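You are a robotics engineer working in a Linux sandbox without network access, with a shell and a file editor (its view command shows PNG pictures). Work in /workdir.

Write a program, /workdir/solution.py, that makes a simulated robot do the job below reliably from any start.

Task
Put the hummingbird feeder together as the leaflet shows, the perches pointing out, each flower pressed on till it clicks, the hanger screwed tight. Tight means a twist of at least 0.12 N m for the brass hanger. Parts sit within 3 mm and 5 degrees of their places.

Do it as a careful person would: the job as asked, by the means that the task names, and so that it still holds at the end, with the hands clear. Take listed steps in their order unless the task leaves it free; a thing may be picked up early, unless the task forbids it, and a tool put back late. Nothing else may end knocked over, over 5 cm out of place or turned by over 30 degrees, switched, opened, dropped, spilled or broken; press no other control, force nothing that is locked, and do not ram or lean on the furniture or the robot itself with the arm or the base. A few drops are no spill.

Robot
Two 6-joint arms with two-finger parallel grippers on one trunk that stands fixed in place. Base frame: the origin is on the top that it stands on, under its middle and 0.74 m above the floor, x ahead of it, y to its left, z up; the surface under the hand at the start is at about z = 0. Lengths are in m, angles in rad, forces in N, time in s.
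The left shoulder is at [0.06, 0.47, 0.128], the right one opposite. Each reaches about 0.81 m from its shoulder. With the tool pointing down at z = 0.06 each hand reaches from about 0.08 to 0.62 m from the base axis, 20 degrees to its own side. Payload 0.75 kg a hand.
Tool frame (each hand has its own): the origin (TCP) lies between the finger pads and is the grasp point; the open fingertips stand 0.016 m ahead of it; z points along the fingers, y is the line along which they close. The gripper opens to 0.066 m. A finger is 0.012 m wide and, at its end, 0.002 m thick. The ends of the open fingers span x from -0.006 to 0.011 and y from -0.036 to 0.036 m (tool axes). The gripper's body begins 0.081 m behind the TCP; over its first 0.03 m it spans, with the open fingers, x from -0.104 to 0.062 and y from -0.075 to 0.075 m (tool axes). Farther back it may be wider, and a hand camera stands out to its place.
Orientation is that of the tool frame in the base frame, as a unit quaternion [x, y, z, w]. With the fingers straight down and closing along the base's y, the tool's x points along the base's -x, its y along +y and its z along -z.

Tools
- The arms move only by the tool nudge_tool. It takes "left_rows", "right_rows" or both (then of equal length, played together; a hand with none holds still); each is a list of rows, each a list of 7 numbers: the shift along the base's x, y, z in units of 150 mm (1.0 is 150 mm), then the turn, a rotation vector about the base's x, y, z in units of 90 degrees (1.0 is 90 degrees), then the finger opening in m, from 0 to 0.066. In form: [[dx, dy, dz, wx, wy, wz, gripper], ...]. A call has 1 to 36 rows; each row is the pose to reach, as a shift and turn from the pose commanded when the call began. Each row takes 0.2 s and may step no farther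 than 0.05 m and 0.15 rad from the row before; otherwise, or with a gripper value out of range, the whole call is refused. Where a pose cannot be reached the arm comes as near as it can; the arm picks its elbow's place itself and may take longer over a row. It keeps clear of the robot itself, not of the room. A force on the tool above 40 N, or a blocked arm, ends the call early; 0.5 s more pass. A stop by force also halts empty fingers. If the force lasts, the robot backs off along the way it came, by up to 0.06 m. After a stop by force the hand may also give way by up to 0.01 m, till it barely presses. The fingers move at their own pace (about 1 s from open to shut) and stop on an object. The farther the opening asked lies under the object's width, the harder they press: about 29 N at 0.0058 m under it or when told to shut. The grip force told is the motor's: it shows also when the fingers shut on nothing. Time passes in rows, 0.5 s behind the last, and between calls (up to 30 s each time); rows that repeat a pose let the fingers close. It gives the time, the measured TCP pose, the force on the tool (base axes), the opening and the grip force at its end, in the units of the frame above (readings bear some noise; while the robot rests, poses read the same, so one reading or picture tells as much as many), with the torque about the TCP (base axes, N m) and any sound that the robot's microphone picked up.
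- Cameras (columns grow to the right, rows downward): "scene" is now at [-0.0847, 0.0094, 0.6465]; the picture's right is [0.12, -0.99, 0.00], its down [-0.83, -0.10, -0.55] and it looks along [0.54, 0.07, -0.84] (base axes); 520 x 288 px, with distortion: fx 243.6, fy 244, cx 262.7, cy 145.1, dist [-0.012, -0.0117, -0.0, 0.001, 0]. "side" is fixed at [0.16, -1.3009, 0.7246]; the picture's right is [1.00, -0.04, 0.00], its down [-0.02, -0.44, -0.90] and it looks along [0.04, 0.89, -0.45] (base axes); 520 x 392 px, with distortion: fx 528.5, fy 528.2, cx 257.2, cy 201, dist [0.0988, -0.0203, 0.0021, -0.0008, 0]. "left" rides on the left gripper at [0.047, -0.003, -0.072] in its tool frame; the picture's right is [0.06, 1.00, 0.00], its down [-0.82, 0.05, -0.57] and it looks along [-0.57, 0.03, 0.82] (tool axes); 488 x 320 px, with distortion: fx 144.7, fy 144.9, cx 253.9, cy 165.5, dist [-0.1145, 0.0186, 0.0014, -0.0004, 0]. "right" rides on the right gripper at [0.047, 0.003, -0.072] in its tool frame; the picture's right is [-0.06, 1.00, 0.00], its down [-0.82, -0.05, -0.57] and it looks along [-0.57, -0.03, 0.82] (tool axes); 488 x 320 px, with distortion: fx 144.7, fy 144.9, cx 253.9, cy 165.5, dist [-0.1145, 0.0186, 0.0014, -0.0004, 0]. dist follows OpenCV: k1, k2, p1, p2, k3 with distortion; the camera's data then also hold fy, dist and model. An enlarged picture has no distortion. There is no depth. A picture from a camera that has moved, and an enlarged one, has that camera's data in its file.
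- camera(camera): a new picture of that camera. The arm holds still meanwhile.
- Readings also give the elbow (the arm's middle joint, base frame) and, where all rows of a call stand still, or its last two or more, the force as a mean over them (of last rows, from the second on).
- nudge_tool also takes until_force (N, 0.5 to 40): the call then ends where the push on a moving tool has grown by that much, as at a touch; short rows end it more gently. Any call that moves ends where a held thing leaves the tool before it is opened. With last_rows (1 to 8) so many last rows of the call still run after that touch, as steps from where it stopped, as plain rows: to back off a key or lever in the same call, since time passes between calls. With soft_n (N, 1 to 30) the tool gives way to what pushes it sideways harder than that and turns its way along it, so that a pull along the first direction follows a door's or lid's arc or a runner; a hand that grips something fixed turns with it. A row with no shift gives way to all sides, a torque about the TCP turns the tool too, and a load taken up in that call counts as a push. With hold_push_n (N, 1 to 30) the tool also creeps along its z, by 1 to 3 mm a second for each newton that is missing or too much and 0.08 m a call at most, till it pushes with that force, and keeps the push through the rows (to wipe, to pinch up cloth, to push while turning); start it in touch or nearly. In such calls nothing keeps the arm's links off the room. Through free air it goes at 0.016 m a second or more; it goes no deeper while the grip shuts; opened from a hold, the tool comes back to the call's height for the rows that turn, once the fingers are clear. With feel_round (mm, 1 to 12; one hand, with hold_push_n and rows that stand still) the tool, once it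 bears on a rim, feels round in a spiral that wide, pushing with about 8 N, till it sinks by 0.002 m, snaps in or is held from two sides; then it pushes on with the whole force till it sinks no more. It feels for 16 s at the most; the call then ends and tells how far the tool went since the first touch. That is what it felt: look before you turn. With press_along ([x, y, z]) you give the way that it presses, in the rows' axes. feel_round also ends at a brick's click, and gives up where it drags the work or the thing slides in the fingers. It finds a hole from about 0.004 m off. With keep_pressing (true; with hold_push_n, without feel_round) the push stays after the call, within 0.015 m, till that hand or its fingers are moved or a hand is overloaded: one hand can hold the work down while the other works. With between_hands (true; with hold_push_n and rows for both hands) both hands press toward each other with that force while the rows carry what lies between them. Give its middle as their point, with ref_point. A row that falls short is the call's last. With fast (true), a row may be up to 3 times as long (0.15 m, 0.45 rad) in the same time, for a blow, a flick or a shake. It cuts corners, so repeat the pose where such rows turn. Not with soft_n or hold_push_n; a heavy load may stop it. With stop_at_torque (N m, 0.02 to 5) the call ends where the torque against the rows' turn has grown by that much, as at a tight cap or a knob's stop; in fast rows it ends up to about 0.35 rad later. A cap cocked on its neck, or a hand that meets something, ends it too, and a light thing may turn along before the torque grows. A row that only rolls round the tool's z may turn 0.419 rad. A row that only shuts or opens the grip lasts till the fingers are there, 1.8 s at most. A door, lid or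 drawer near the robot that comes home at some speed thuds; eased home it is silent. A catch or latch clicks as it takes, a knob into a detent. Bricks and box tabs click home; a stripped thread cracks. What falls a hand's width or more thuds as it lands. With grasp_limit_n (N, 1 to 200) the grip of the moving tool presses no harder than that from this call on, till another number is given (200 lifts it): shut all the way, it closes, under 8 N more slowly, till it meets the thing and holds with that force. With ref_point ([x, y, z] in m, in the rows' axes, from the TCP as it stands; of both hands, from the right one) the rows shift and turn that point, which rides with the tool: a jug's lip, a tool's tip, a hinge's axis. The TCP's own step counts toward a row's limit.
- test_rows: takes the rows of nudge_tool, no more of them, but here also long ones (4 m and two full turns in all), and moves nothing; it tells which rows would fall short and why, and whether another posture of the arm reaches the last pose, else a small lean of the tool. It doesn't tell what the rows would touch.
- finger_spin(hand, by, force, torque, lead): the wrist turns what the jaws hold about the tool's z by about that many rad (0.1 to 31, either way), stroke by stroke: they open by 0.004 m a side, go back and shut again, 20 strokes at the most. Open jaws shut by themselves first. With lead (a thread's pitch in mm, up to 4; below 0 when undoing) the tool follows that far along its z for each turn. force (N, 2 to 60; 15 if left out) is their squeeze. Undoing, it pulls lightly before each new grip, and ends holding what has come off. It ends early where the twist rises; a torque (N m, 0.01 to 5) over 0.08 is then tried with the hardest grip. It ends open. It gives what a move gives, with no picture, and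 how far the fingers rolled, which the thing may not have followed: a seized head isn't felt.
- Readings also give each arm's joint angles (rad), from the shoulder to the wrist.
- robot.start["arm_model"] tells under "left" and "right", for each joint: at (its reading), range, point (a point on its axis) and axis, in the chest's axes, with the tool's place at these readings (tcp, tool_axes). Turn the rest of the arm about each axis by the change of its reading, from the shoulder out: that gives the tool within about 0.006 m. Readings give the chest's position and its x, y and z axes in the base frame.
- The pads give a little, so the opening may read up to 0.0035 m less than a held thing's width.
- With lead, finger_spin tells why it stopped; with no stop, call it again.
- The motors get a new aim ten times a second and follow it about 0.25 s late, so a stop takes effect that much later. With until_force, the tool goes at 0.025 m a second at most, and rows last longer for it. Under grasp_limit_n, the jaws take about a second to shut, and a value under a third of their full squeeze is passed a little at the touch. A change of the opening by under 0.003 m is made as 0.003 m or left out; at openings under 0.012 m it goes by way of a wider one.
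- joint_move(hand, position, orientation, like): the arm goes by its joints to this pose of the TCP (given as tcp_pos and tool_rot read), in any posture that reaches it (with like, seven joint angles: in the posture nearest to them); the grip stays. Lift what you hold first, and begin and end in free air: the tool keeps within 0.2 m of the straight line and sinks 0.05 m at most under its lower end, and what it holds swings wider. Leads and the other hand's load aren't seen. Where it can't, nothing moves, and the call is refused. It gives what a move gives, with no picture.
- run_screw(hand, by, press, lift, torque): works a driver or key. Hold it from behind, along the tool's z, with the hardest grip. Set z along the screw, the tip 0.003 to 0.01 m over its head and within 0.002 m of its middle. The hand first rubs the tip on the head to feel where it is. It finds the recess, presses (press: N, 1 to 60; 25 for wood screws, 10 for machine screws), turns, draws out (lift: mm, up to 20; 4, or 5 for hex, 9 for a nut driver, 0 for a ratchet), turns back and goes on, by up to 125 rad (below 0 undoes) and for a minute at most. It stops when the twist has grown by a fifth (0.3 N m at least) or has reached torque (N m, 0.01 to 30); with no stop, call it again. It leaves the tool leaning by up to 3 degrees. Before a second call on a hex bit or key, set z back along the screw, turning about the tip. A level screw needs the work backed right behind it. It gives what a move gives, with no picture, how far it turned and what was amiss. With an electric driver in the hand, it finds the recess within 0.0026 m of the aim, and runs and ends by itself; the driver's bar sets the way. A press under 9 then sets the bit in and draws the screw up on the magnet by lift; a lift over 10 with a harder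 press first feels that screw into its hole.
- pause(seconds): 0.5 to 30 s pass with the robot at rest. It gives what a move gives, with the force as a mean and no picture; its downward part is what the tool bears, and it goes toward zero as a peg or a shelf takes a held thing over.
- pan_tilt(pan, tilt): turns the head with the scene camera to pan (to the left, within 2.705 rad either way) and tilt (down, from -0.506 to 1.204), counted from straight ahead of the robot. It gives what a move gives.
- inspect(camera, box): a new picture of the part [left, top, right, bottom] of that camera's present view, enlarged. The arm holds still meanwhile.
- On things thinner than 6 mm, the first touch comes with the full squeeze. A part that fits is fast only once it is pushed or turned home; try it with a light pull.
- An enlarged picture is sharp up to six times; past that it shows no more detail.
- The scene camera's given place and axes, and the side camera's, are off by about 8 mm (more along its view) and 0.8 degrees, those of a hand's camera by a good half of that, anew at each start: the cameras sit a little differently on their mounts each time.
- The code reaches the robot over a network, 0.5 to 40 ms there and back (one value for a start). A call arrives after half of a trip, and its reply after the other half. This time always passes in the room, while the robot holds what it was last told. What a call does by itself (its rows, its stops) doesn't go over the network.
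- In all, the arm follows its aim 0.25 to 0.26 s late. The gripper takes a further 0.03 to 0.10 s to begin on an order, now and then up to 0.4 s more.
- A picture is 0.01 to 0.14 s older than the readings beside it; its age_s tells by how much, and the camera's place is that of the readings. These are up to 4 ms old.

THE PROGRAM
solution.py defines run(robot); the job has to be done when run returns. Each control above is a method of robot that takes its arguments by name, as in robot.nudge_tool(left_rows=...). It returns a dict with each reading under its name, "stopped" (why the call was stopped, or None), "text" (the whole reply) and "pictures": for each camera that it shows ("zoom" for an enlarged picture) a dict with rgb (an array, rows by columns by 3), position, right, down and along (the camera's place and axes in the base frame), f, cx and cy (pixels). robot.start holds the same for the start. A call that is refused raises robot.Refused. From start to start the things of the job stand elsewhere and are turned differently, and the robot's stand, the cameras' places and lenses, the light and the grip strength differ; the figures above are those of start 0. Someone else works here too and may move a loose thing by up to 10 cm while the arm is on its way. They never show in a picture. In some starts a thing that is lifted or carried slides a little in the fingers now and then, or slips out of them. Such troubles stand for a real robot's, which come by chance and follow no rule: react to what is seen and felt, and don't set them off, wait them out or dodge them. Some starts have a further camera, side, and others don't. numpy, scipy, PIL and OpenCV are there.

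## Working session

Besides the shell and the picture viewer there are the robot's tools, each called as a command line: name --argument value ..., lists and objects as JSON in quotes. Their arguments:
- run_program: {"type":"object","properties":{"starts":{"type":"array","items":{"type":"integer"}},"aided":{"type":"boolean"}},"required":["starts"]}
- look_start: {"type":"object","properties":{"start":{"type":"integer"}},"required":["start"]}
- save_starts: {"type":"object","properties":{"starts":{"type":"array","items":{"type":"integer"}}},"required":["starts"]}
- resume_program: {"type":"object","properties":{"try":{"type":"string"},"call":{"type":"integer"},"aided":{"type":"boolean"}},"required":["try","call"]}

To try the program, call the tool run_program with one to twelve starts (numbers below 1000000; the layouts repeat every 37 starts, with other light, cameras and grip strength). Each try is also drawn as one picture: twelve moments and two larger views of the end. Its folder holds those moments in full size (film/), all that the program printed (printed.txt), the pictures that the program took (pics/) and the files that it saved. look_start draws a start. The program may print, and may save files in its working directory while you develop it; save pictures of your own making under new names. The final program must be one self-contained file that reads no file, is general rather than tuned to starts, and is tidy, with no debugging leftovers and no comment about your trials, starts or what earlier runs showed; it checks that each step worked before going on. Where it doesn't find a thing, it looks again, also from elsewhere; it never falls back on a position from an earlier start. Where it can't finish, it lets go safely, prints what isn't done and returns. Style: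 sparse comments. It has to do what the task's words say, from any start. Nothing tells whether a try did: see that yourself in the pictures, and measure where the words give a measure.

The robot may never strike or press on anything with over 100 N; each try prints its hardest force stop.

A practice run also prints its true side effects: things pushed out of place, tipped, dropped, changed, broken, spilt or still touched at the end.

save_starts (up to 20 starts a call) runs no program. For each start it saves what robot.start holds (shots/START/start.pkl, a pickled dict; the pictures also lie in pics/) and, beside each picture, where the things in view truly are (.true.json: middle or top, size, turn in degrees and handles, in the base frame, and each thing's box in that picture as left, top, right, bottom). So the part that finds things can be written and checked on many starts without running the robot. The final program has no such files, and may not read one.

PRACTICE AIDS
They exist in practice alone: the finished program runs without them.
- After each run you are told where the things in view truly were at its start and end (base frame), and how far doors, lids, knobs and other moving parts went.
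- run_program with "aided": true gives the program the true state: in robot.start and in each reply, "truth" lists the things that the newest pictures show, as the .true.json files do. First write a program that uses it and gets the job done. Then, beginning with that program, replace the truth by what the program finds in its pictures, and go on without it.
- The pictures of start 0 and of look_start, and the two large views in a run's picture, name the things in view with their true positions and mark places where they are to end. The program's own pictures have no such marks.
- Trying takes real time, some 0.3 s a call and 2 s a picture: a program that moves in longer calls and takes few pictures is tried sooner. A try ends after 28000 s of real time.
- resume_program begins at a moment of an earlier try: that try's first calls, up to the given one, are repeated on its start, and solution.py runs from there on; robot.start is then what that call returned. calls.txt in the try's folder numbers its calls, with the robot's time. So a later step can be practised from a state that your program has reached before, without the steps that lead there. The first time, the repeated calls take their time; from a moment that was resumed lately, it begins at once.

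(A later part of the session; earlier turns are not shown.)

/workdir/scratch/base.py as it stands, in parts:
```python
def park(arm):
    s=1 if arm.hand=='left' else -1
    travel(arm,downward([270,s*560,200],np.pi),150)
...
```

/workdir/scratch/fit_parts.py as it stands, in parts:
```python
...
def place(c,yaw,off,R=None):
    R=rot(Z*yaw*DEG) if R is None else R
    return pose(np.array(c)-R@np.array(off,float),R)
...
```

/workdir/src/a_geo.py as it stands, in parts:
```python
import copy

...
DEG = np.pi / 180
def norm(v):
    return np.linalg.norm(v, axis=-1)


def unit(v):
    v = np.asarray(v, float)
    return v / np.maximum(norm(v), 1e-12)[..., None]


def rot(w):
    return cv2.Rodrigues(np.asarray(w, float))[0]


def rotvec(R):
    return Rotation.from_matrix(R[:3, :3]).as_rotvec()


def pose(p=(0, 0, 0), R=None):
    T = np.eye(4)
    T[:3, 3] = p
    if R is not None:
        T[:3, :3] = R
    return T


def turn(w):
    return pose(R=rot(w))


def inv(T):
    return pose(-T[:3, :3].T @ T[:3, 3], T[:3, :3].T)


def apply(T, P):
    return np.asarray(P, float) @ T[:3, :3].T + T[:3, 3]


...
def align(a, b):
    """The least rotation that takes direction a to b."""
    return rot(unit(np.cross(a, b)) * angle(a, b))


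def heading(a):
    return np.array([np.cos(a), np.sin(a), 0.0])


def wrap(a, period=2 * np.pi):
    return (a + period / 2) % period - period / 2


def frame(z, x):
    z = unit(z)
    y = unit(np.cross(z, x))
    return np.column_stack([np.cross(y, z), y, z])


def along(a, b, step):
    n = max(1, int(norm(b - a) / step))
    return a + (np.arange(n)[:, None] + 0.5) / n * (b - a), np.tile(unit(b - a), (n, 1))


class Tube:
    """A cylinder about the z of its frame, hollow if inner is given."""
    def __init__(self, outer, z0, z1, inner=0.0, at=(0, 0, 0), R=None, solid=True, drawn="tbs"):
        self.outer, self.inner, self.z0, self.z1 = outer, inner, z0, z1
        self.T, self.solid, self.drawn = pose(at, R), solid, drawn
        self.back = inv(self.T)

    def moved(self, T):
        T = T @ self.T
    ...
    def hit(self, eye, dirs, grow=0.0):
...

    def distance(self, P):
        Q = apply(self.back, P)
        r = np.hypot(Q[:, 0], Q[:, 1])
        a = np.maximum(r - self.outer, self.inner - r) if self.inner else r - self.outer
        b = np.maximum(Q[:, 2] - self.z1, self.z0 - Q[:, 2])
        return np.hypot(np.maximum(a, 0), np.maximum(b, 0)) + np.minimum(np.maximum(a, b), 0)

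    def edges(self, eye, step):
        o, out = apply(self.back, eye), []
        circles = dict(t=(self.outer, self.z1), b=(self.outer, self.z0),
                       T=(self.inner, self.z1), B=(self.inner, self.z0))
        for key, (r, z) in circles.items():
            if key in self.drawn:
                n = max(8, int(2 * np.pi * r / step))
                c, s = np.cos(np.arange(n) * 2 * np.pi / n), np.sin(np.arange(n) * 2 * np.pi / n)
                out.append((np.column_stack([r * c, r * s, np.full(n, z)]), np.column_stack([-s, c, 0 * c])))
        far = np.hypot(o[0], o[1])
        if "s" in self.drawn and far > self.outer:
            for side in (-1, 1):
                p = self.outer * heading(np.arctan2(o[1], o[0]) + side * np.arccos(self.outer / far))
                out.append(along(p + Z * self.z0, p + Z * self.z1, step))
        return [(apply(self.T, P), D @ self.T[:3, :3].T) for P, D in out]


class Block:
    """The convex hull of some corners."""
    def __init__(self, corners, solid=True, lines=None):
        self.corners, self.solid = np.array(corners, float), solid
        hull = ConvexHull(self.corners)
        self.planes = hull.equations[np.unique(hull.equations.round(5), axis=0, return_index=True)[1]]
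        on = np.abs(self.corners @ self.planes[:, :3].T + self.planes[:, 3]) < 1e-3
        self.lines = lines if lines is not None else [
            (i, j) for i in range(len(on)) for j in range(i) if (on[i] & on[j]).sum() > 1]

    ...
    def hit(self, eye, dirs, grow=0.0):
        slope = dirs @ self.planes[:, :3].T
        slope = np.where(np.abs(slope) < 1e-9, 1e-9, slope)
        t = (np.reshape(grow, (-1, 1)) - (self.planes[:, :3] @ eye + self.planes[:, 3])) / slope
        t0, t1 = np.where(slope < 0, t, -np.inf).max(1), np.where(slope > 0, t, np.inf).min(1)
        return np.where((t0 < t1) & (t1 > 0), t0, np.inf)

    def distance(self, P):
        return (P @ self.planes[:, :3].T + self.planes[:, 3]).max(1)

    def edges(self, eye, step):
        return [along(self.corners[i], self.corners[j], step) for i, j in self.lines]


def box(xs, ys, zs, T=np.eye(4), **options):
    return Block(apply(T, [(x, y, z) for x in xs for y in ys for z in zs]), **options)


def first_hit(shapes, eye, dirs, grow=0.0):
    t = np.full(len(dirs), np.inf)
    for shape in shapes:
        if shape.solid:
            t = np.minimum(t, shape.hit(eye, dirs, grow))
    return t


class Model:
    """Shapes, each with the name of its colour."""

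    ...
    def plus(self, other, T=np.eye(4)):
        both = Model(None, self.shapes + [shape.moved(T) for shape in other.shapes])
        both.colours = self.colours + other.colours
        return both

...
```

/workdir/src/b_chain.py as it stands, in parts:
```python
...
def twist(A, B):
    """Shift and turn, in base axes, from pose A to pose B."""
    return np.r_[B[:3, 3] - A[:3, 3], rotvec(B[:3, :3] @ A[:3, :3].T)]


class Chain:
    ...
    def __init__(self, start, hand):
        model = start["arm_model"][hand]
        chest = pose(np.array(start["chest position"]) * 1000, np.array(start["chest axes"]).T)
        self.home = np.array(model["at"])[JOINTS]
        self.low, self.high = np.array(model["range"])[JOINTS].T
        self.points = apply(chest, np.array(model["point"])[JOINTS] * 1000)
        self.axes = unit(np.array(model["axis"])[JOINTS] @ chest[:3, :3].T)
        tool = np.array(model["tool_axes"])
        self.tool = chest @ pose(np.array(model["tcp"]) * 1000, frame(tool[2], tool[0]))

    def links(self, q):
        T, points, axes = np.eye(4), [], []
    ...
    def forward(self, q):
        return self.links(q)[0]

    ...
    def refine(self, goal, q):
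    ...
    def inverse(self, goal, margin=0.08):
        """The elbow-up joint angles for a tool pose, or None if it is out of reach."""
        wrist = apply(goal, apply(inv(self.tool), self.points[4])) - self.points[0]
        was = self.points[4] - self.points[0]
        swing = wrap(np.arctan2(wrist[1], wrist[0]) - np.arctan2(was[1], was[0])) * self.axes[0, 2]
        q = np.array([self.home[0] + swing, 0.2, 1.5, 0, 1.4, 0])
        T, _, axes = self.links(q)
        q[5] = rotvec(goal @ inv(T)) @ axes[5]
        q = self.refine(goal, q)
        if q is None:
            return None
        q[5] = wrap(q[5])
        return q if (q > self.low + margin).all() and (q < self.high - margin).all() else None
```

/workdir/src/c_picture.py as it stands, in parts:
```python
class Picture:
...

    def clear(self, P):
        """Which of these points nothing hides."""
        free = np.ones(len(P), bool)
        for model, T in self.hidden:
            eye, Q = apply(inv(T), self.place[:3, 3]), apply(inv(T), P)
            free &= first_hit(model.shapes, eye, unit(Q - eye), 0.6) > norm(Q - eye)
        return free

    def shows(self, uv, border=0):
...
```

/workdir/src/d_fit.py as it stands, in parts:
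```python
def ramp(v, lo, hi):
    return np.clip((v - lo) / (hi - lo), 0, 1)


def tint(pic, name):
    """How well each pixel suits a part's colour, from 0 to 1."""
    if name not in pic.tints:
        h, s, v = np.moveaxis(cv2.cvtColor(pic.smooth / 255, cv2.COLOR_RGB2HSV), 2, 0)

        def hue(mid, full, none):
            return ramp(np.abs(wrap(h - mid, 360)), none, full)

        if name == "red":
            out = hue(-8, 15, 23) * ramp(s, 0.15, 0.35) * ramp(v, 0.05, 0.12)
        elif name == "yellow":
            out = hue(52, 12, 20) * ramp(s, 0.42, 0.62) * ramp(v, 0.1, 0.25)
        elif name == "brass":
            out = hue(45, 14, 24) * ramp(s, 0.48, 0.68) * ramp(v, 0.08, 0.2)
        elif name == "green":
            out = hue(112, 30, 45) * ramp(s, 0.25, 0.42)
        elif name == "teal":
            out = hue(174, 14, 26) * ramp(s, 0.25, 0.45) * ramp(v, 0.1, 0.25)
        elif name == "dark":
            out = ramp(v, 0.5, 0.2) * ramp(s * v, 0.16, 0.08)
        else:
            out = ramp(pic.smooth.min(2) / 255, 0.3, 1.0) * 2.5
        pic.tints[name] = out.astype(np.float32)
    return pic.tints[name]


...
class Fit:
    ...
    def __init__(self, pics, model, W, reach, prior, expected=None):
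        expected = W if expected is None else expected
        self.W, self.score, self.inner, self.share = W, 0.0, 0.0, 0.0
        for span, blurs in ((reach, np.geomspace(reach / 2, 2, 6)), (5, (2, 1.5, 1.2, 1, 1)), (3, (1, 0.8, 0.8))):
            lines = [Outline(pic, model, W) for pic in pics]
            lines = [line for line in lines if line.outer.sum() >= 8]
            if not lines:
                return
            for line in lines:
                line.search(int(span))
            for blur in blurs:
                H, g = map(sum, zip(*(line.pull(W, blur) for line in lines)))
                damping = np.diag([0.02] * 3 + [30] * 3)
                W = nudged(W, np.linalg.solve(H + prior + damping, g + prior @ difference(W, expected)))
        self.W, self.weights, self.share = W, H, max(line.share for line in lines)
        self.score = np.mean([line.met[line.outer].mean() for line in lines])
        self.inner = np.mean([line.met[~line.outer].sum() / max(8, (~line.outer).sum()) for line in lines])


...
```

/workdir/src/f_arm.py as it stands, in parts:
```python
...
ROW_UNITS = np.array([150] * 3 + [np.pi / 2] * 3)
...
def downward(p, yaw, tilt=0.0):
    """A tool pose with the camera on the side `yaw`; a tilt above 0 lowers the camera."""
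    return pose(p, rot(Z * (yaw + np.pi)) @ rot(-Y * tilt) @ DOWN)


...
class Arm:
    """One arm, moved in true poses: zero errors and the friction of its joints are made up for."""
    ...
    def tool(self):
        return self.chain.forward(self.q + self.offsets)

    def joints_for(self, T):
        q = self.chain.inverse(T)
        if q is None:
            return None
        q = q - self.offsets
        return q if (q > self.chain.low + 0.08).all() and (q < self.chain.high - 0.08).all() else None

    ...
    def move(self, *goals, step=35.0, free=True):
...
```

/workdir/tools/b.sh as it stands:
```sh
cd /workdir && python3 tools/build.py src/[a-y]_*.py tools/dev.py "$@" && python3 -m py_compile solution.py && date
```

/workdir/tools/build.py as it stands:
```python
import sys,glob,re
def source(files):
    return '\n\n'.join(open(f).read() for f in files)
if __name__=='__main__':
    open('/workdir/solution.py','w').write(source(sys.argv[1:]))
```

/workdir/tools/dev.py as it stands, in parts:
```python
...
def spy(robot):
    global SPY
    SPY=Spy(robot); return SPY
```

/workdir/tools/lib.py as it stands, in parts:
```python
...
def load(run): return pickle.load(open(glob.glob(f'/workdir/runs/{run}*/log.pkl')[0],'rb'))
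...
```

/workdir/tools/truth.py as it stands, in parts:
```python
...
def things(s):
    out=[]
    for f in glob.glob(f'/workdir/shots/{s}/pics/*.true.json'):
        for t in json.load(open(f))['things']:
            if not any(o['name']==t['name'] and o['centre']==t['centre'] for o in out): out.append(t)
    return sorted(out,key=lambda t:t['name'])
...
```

View /workdir/scratch/a.png

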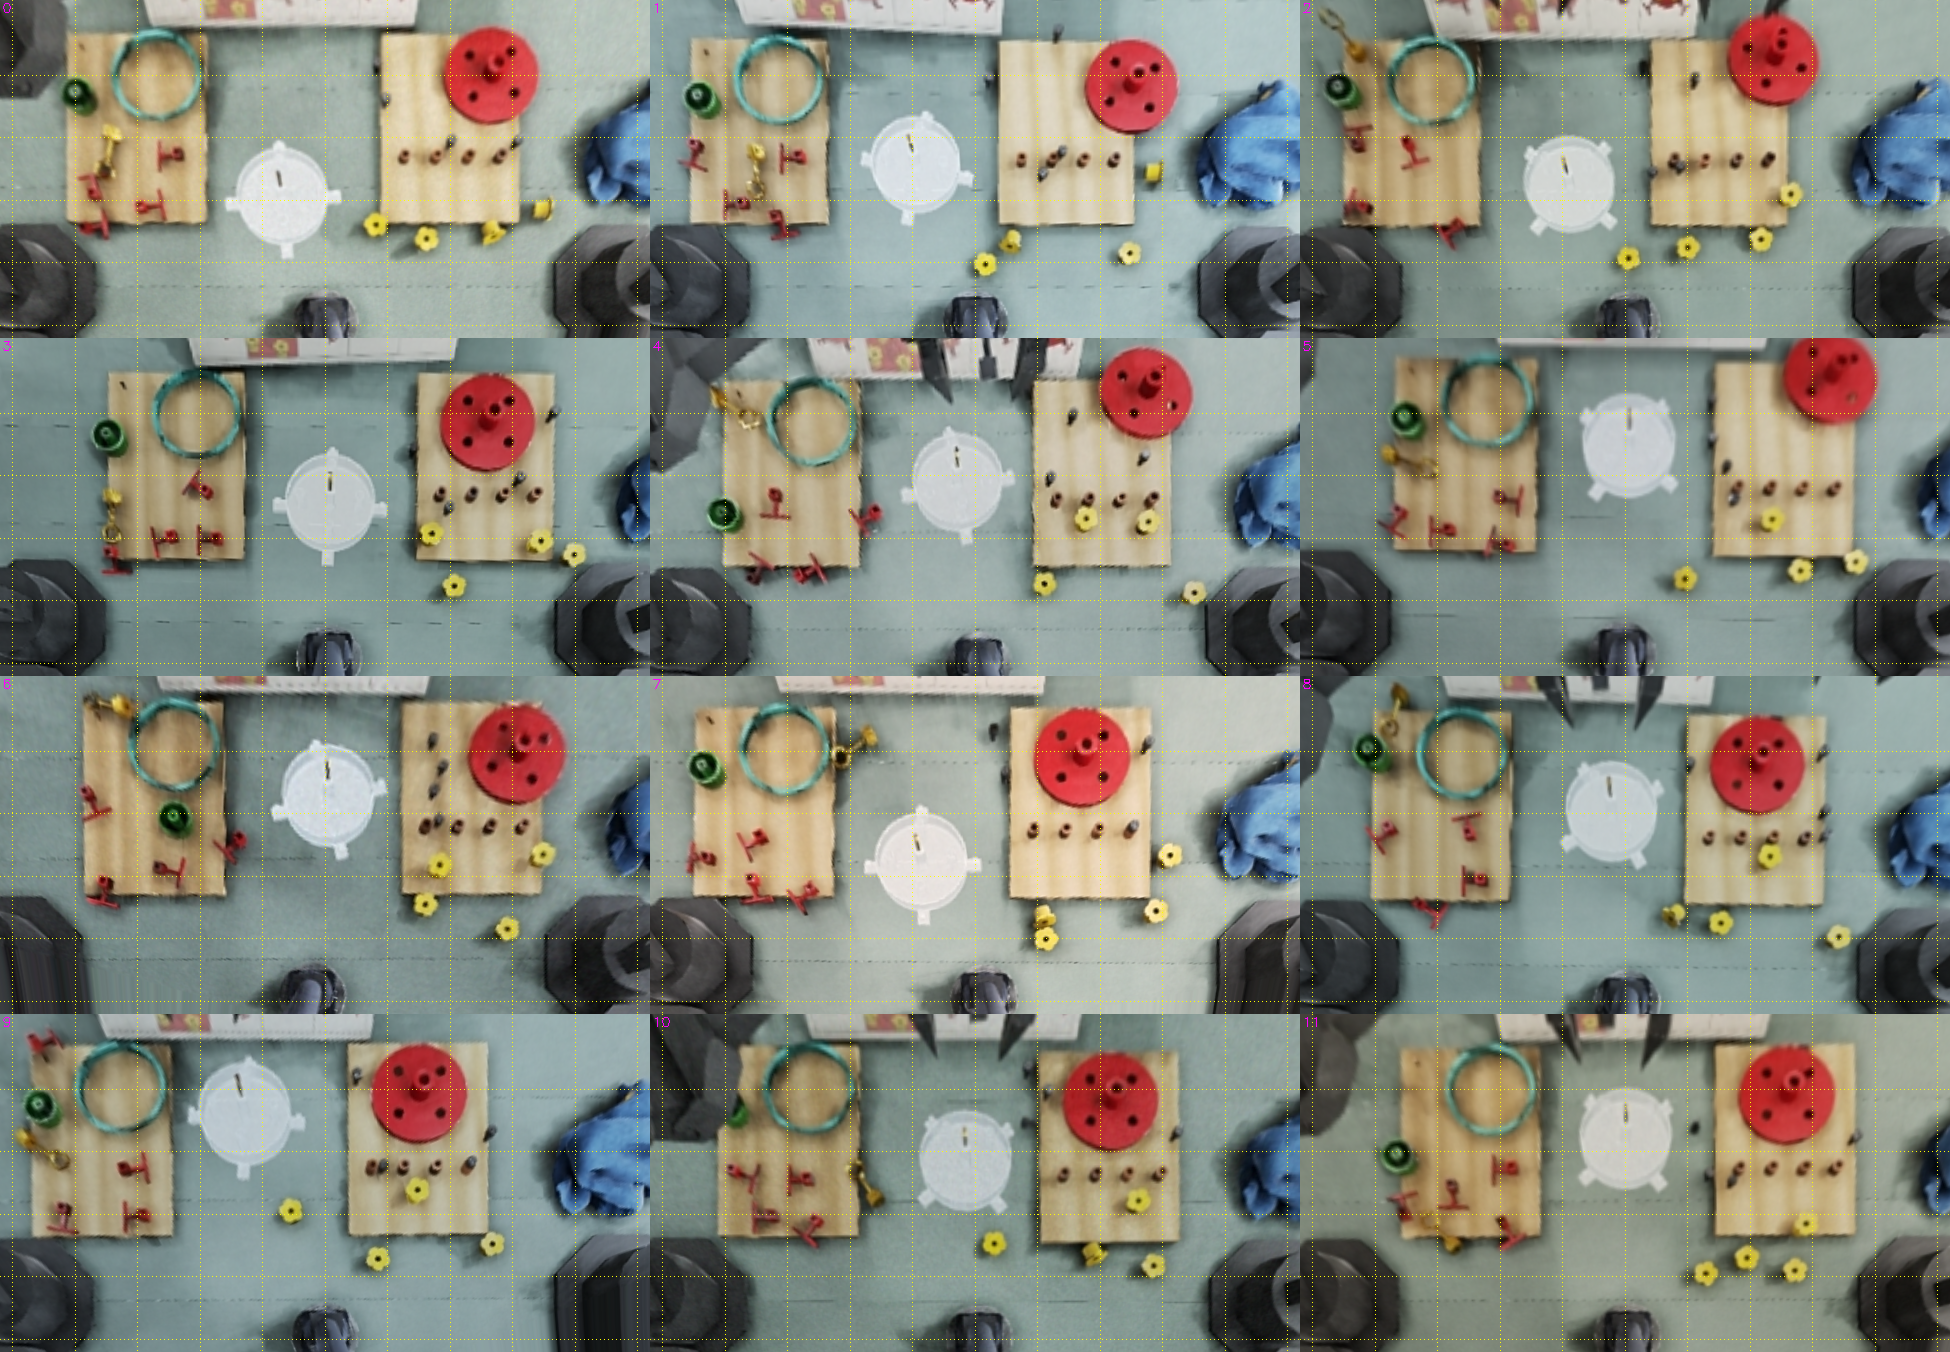

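```bash
cd /workdir && cat > scratch/exp.py <<'E'
def probe(arm,Ts):
    A=arm.chain.forward(arm.aim); rows=[[*twist(A,T)/ROW_UNITS,0.03] for T in Ts]
    return SPY.r.test_rows(**{arm.hand+'_rows':rows})
def run(robot):
    robot=spy(robot)
    L=Arm(robot,'left'); R=Arm(robot,'right'); park(R)
    L.move(downward([220,320,200],np.pi))
    t=time.time()
    r=probe(L,[downward([154,379,150],2.0),downward([154,379,20],2.0)]); print({k:v for k,v in r.items() if k!='pictures'})
    r=probe(L,[downward([254,379,150],2.0),downward([254,379,20],2.0)]); print({k:v for k,v in r.items() if k!='pictures'})
    r=probe(L,[downward([95,30,150],2.0),downward([95,30,20],2.0)]); print({k:v for k,v in r.items() if k!='pictures'})
    import pickle; log=[]
    b=-0.77
    for rad in (125,140,160,185):
        for lean in (0,15,30):
            s=''
            for yaw in (30,60,90,135,180,225,270,300,330):
                p=np.array([60,470,20])+rad*heading(b)
                T=downward(p,b+yaw*DEG); T=pose(p,rot(np.cross(Z,heading(b))*lean*DEG)@T[:3,:3])
                if L.joints_for(T) is None: s+=' ik'; continue
                try: r=probe(L,[T@pose(-Z*100),T]); log.append((T,r['text'])); s+=' ok' if 'short' not in r['text'] or 'none' in r['text'] else ' NO'
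                except robot.Refused as e: s+=' rf'; print(e)
            print(rad,lean,s)
    pickle.dump(log,open('log.pkl','wb'))
E
sh tools/b.sh scratch/base.py scratch/exp.py
```

```text
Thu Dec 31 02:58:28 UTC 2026
```

run_program --starts '[0]'

```text
start 0: the program ran to its end; ended at 5 s after 113 calls; force stops 0; side effects: none; picture: runs/017_start0/film.png
truly, at the start (base frame, m): nectar basin middle [0.201, 0.066, 0.047], turned 49.0 degrees; feeder perch middle [0.188, 0.275, 0.018], turned -79.0 degrees; feeder perch middle [0.157, 0.366, 0.013], turned -83.0 degrees; feeder perch middle [0.268, 0.243, 0.018], turned 90.0 degrees; feeder perch middle [0.219, 0.363, 0.018], turned 8.0 degrees; basin gasket middle [0.391, 0.264, 0.015], turned -90.0 degrees; feeder cover middle [0.394, -0.262, 0.027], turned 5.0 degrees; bee guard middle [0.347, -0.094, 0.023], turned -14.0 degrees; bee guard middle [0.409, -0.082, 0.013], turned -71.0 degrees; bee guard middle [0.283, -0.195, 0.023], turned -50.0 degrees; bee guard middle [0.283, -0.297, 0.023], turned 88.0 degrees; ant moat middle [0.355, 0.382, 0.023], turned -90.0 degrees; feeder flower middle [0.157, -0.08, 0.011], turned 173.0 degrees; feeder flower middle [0.135, -0.159, 0.011], turned -98.0 degrees; feeder flower middle [0.15, -0.263, 0.014], turned -83.0 degrees; feeder flower middle [0.184, -0.343, 0.014], turned 8.0 degrees
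truly, at the end (base frame, m): nectar basin middle [0.201, 0.066, 0.047], turned 49.0 degrees; feeder perch middle [0.188, 0.275, 0.018], turned -79.0 degrees; feeder perch middle [0.157, 0.366, 0.013], turned -83.0 degrees; feeder perch middle [0.268, 0.243, 0.018], turned 90.0 degrees; feeder perch middle [0.219, 0.363, 0.018], turned 8.0 degrees; basin gasket middle [0.391, 0.264, 0.015], turned -90.0 degrees; feeder cover middle [0.394, -0.262, 0.027], turned 5.0 degrees; bee guard middle [0.347, -0.094, 0.023], turned -14.0 degrees; bee guard middle [0.409, -0.082, 0.013], turned -71.0 degrees; bee guard middle [0.283, -0.195, 0.023], turned -50.0 degrees; bee guard middle [0.283, -0.297, 0.023], turned 88.0 degrees; ant moat middle [0.355, 0.382, 0.023], turned -90.0 degrees; feeder flower middle [0.157, -0.08, 0.011], turned 173.0 degrees; feeder flower middle [0.135, -0.159, 0.011], turned -98.0 degrees; feeder flower middle [0.15, -0.263, 0.014], turned -83.0 degrees; feeder flower middle [0.184, -0.343, 0.014], turned 8.0 degrees
{'stopped': None, 'text': "left hand would fall short: row 2 (row 2: the arm would meet the robot's body; short by 0.05 m and 0.0 rad; no clear posture reaches the last pose from here; it does with the tool turned by [0.244, 0.105, 0.0] rad about the base axes)", 'left hand would fall short': "row 2 (row 2: the arm would meet the robot's body; short by 0.05 m and 0.0 rad; no clear posture reaches the last pose from here; it does with the tool turned by [0.244, 0.105, 0.0] rad about the base axes)"}
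{'stopped': None, 'text': 'every row is in reach', 'every row is in reach': ''}
{'stopped': None, 'text': "left hand would fall short: row 2 (row 2: the arm would meet the robot's body; short by 0.014 m and 0.0 rad; no clear posture reaches the last pose from here; it does with the tool turned by [-0.105, 0.244, 0.0] rad about the base axes)", 'left hand would fall short': "row 2 (row 2: the arm would meet the robot's body; short by 0.014 m and 0.0 rad; no clear posture reaches the last pose from here; it does with the tool turned by [-0.105, 0.244, 0.0] rad about the base axes)"}
125 0  NO NO NO NO NO NO NO NO NO
125 15  NO NO NO NO ok NO NO NO NO
125 30  NO NO NO NO ok NO NO NO NO
140 0  NO NO NO NO ok NO NO NO NO
140 15  NO NO NO NO ok NO NO NO ok
140 30  NO NO NO NO ok NO NO NO ok
160 0  NO NO NO NO ok NO NO NO ok
160 15  NO NO ok ok ok ok NO NO ok
160 30  NO ok ok ok ok ok ok ok ok
185 0  NO ok ok ok ok ok ok ok ok
185 15  NO ok ok ok ok ok ok ok ok
185 30  NO ok ok ok ok ok ok ok ok
```

```bash
cd /workdir; python3 - <<'E'
import pickle,glob,collections,re
log=pickle.load(open(glob.glob('runs/017*/log.pkl')[0],'rb'))
c=collections.Counter(re.sub(r'[-\d.]+','#',t) for T,t in log)
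for k,v in c.items(): print(v,k)
E
```

```text
3 left hand would fall short: row #, # (row #: joint # at its end (# is at the shoulder); short by # m and # rad; no clear posture reaches the last pose from here)
36 left hand would fall short: row # (row #: the arm would meet the robot's body; short by # m and # rad; no clear posture reaches the last pose from here)
14 left hand would fall short: row # (row #: the arm would meet the robot's body; short by # m and # rad; no clear posture reaches the last pose from here; it does with the tool turned by [#, #, #] rad about the base axes)
46 every row is in reach
3 left hand would fall short: row #, # (row #: joint # at its end (# is at the shoulder); short by # m and # rad; no clear posture reaches the last pose from here; it does with the tool turned by [#, #, #] rad about the base axes)
6 left hand would fall short: row #, # (row #: joint # at its end (# is at the shoulder); short by # m and # rad; another posture of the arm reaches the last pose)
```

```bash
cd /workdir
python3 - <<'E'
s=open('src/a_geo.py').read()
s=s.replace('''def heading(a):
    return np.array([np.cos(a), np.sin(a), 0.0])
''','''def heading(a):
    return np.array([np.cos(a), np.sin(a), 0.0])


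def bearing(v):
    return np.arctan2(v[1], v[0])


def flat(v):
    return np.asarray(v, float) * [1, 1, 0]


def raised(T, by):
    return pose(Z * by) @ T


def swung(T, w, about):
    """T turned by the rotation vector w about a point."""
    return pose(about) @ turn(w) @ pose(-about) @ T
''')
s=s.replace("p = self.outer * heading(np.arctan2(o[1], o[0]) + side","p = self.outer * heading(bearing(o) + side")
s=s.replace('''        self.back = inv(self.T)
''','''        self.back = inv(self.T)
        self.middle, self.size = apply(self.T, Z * (z0 + z1) / 2), np.hypot(outer, (z1 - z0) / 2)
''')
s=s.replace('''        hull = ConvexHull(self.corners)
''','''        self.middle = self.corners.mean(0)
        self.size = norm(self.corners - self.middle).max()
        hull = ConvexHull(self.corners)
''')
s=s.replace('''    t = np.full(len(dirs), np.inf)
    for shape in shapes:
        if shape.solid:
            t = np.minimum(t, shape.hit(eye, dirs, grow))
    return t
''','''    t = np.full(len(dirs), np.inf)
    for shape in shapes:
        if shape.solid:
            to = shape.middle - eye
            near = to @ to - (dirs @ to) ** 2 < (shape.size + 2 * grow) ** 2
            if near.any():
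                t[near] = np.minimum(t[near], shape.hit(eye, dirs[near], grow))
    return t
''')
s=s.replace('''    def distance(self, P):
        return np.min([shape.distance(P) for shape in self.shapes if shape.solid], 0)
''','''    def distance(self, P):
        """The least distance of these points from the model, below 0 if one is inside."""
        return min(shape.distance(P).min(initial=1e3) for shape in self.shapes if shape.solid)

    def points(self):
        """Points all over its edges."""
        eyes = [500 * heading(k * np.pi / 4) + 30 * Z for k in range(3)]
        P = np.vstack([P for eye in eyes for shape in self.shapes for P, _ in shape.edges(eye, 2.5)])
        return P[np.unique(P.round(1), axis=0, return_index=True)[1]]
''')
open('src/a_geo.py','w').write(s)

s=open('src/b_chain.py').read()
s=s.replace("wrap(np.arctan2(wrist[1], wrist[0]) - np.arctan2(was[1], was[0]))","wrap(bearing(wrist) - bearing(was))")
s=s.replace('''        q = np.array([self.home[0] + swing, 0.2, 1.5, 0, 1.4, 0])
        T, _, axes = self.links(q)
        q[5] = rotvec(goal @ inv(T)) @ axes[5]
        q = self.refine(goal, q)
        if q is None:
            return None
''','''        if norm(wrist + self.points[0] - self.points[1]) > self.span:
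            return None
        q = np.array([self.home[0] + swing, 0.2, 1.5, 0, 1.4, 0])
        T, _, axes = self.links(q)
        q[5] = bearing(T[:3, :3].T @ align(goal[:3, 2], T[:3, 2]) @ goal[:3, 0]) * (axes[5] @ T[:3, 2])
        q = self.refine(goal, q)
        if q is None or abs(q[3]) > 1.6:
            return None
''')
s=s.replace('''        self.tool = chest @ pose(np.array(model["tcp"]) * 1000, frame(tool[2], tool[0]))
''','''        self.tool = chest @ pose(np.array(model["tcp"]) * 1000, frame(tool[2], tool[0]))
        self.span = norm(self.points[2] - self.points[1]) + norm(self.points[4] - self.points[2]) - 2
''')
open('src/b_chain.py','w').write(s)

s=open('src/c_picture.py').read()
s=s.replace('''    def clear(self, P):
        """Which of these points nothing hides."""
        free = np.ones(len(P), bool)
        for model, T in self.hidden:
            eye, Q = apply(inv(T), self.place[:3, 3]), apply(inv(T), P)
            free &= first_hit(model.shapes, eye, unit(Q - eye), 0.6) > norm(Q - eye)
        return free
''','''    def depth(self, P, things, grow):
        """How far the lines of sight to these points run before they meet one of the things."""
        far = np.full(len(P), np.inf)
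        for model, T in things:
            eye, Q = apply(inv(T), self.place[:3, 3]), apply(inv(T), P)
            far = np.minimum(far, first_hit(model.shapes, eye, unit(Q - eye), grow))
        return far

    def clear(self, P):
        """Which of these points nothing hides."""
        return self.depth(P, self.hidden, 0.6) > norm(P - self.place[:3, 3])

    def scale(self, point):
        """Pixels to the millimetre."""
        return self.f / norm(point - self.place[:3, 3])

    def behind(self, *things):
        """The same picture with more things in the way."""
        pic = copy.copy(self)
        pic.hidden = self.hidden + list(things)
        return pic
''')
open('src/c_picture.py','w').write(s)

s=open('src/d_fit.py').read()
s=s.replace('''        elif name == "dark":''','''        elif name == "brown":
            out = hue(19, 5, 9) * ramp(s, 0.3, 0.42)
        elif name == "wood":
            out = hue(38, 16, 26) * ramp(s, 0.14, 0.22)
        elif name == "dark":''')
s=s.replace('''        self.W, self.score, self.inner, self.share = W, 0.0, 0.0, 0.0
''','''        self.pics, self.model = pics, model
        self.W, self.score, self.inner, self.share = W, 0.0, 0.0, 0.0
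''')
open('src/d_fit.py','w').write(s)
E
cat > src/e_parts.py <<'E'
QUARTERS = [turn(Z * k * np.pi / 2) for k in range(4)]
TIPS = np.array([2.5, 0, 15.3])


class Hold:
    """A way to grip a part: the point between the jaws, the width there and how far the tips reach past it."""

    def __init__(self, point, width, depth, penalty=0.0):
        self.point, self.width, self.depth, self.penalty = np.array(point, float), width, depth, penalty


class Kind:
    """A sort of part.

    Its seats are poses in the basin's axes, and it fits them in `spins` ways. Lowered onto one, it can first
    catch at the height `entry`, and is out of everything's way at `clear`. `mark` is the middle of its bulk."""

    def __init__(self, name, model, mark, holds, seats=(), spins=24, entry=0.0, clear=45.0):
        self.name, self.model, self.mark, self.holds = name, model, np.array(mark, float), holds
        self.seats, self.spins, self.entry, self.clear = seats, spins, entry, clear
        self.colour, self.points = model.colours[0], model.points()
        self.radius = norm(self.points - self.mark).max()
        self.bounds = Model(None, [Tube(norm(flat(self.points)).max(), 0, self.points[:, 2].max())])

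    def lowest(self, W):
        return apply(W, self.points)[:, 2].min()


def basin_shapes():
    shapes = [Tube(70, 29, 30, 67, drawn="tT"), Tube(69.8, 1.7, 29, 65, drawn="b"), Tube(65, 1, 3, drawn=""),
              Tube(8, 3, 54, drawn="s")]
    for T in QUARTERS:
        at = apply(T, [46, 0, 0])
        shapes += [box((66, 92), (-9.05, 9.05), (0.55, 7.5), T), box((79.1, 86.9), (-3.9, 3.9), (7.5, 21.7), T),
                   Tube(8.1, 3, 43.6, at=at, drawn="s"), Tube(5.45, 30, 45.6, at=at, drawn="t")]
    return shapes


def perch_shapes():
    return [box((-7.35, 7.35), (-7.35, 7.35), (0, 16)), box((-4.45, 4.45), (-4.45, 4.45), (15.99, 16.01), solid=False),
            box((6.35, 31), (-2.9, 2.9), (0.8, 5.4)), Tube(2.8, -24, 24, at=(31, 0, 3), R=rot(X * np.pi / 2))]


def cover_shapes():
    holes = [Tube(8.2, 0, 9.5, at=apply(T, [46, 0, 0]), solid=False, drawn="t") for T in QUARTERS]
    return [Tube(74.2, 0, 9.5, drawn="tb"), Tube(16, 9.5, 34, 8.4, drawn="tTs")] + holes


def flower_shapes():
    petals = [Tube(8.85, 20, 22.4, at=9.1 * heading(k * 72 * DEG), drawn="tb") for k in range(5)]
    return [Tube(11.4, 0, 20, 9.1, drawn="bsB"), Tube(4.5, 20, 20.7, drawn="t", solid=False),
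            Tube(8, 20, 20.6, drawn="")] + petals


def hanger_shapes():
    shapes = [Tube(12, 0, 16), Tube(2.3, 16, 50, drawn="s")]
    for k in range(16):
        out = np.array([np.cos(k * np.pi / 8), 0, np.sin(k * np.pi / 8)])
        shapes.append(Tube(2.3, -2.75, 2.75, at=out * 12.6 + Z * 62.6, R=frame(np.cross(out, Y), Y), drawn="s"))
    return shapes


def around(radius, z):
    return [T @ pose([radius, 0, z]) for T in QUARTERS]


BASIN = Kind("basin", Model("white", basin_shapes()).plus(Model("brass", [Tube(2.5, 54, 94, drawn="ts")])),
             (0, 0, 20), [Hold((0, 0, 45), 16, 7)])
PERCH = Kind("perch", Model("red", perch_shapes()), (2, 0, 9), [Hold((0, 0, 10.5), 14.7, 4.3)],
             around(83, 7.5), spins=1, entry=14.2)
GASKET = Kind("gasket", Model("teal", [Tube(70, 8.2, 10.5, 62.7, drawn="tbT"), Tube(65, 0, 8.2, 62.7, drawn="bB")]),
              (0, 0, 6), [Hold((0, 66.35, 8), 7.3, 5)], [pose(Z * 21.8)], entry=8.2, clear=86)
COVER = Kind("cover", Model("red", cover_shapes()), (0, 0, 10), [Hold((0, 0, 22), 32, 8)],
             [pose(Z * 25.3)], spins=4, entry=13.3, clear=82)
GUARD = Kind("bee guard", Model("dark", [Tube(4, 1.5, 15.3, drawn="s"), Tube(3, 0, 2, drawn="b"),
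                                         Tube(7.45, 15.3, 23.4), Tube(5.5, 20, 24.8, drawn="t")]),
             (0, 0, 17), [Hold((0, 0, 19.8), 14.9, 3.3)], around(46, 30.3), entry=15.3)
FLOWER = Kind("flower", Model("yellow", flower_shapes()), (0, 0, 16),
              [Hold((0, 0, 21.2), 35.4, 5), Hold((0, 0, 7), 22.8, 4, 1.0)], around(46, 34.8), entry=20.3)
MOAT = Kind("ant moat", Model("green", [Tube(25, 20, 21, 21.8, drawn="tT"), Tube(22, 0, 20, 21, drawn="b"),
                                        Tube(21.8, 0, 3, 3.5, drawn=""), Tube(8, 3, 25, 3.5, drawn="tTs")]),
            (0, 0, 14), [Hold((0, 0, 20), 16, 5), Hold((0, 0, 20.5), 50, 5, 1.5)], [pose(Z * 59.3)],
            entry=34.7, clear=58)
HANGER = Kind("hanger", Model("brass", hanger_shapes()), (0, 0, 9), [Hold((0, 0, 8.5), 24, 4.5)],
              [pose(Z * 84.3)], entry=9.7, clear=35)
STEPS = [PERCH, GASKET, COVER, GUARD, FLOWER, MOAT, HANGER]


@functools.lru_cache(None)
def fingers(gap):
    tip = [(x, y, TIPS[2]) for y in (0, 1.5) for x in (8, -2)]
    waist = [(x, y, -25) for y in (4, 20) for x in (15.8, -16.6)]
    knee = [(x, y, z) for y in (4.5, 23) for x, z in ((23, -40), (30, -50), (26, -60), (-25, -55))]
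    shapes = []
    for side in (-1, 1):
        for corners, lines in ((tip + waist, [(0, 1), (0, 2), (0, 4), (2, 6), (1, 5)]), (waist + knee, [])):
            shapes.append(Block([(x, side * (gap / 2 + y), z) for x, y, z in corners], lines=lines))
    return Model("dark", shapes)


@functools.lru_cache(None)
def gripper(gap):
    """The fingers with the rail, the camera, the motor and the wrist."""
    def slab(profile, half):
        return Block([(x, y, z) for x, z in profile for y in (-half, half)])

    return fingers(gap).plus(Model("dark", [
        box((-20, 20), (-75, 75), (-95, -73)), slab([(35, -66), (57, -70), (65, -82), (44, -135), (0, -95)], 22),
        slab([(0, -81), (-95, -96), (-104, -121), (-60, -135), (0, -135)], 27), box((-35, 44), (-35, 35), (-205, -95))]))


@functools.lru_cache(None)
def corners(gap):
    return np.vstack([shape.corners for shape in gripper(gap).shapes])
E
sed -i 's/^import copy$/import copy\nimport functools\nimport itertools\nimport re/' src/a_geo.py
mkdir -p old && mv src/h_find.py old/ && cp src/f_arm.py src/g_calibrate.py old/
```

```text
(no output)
```

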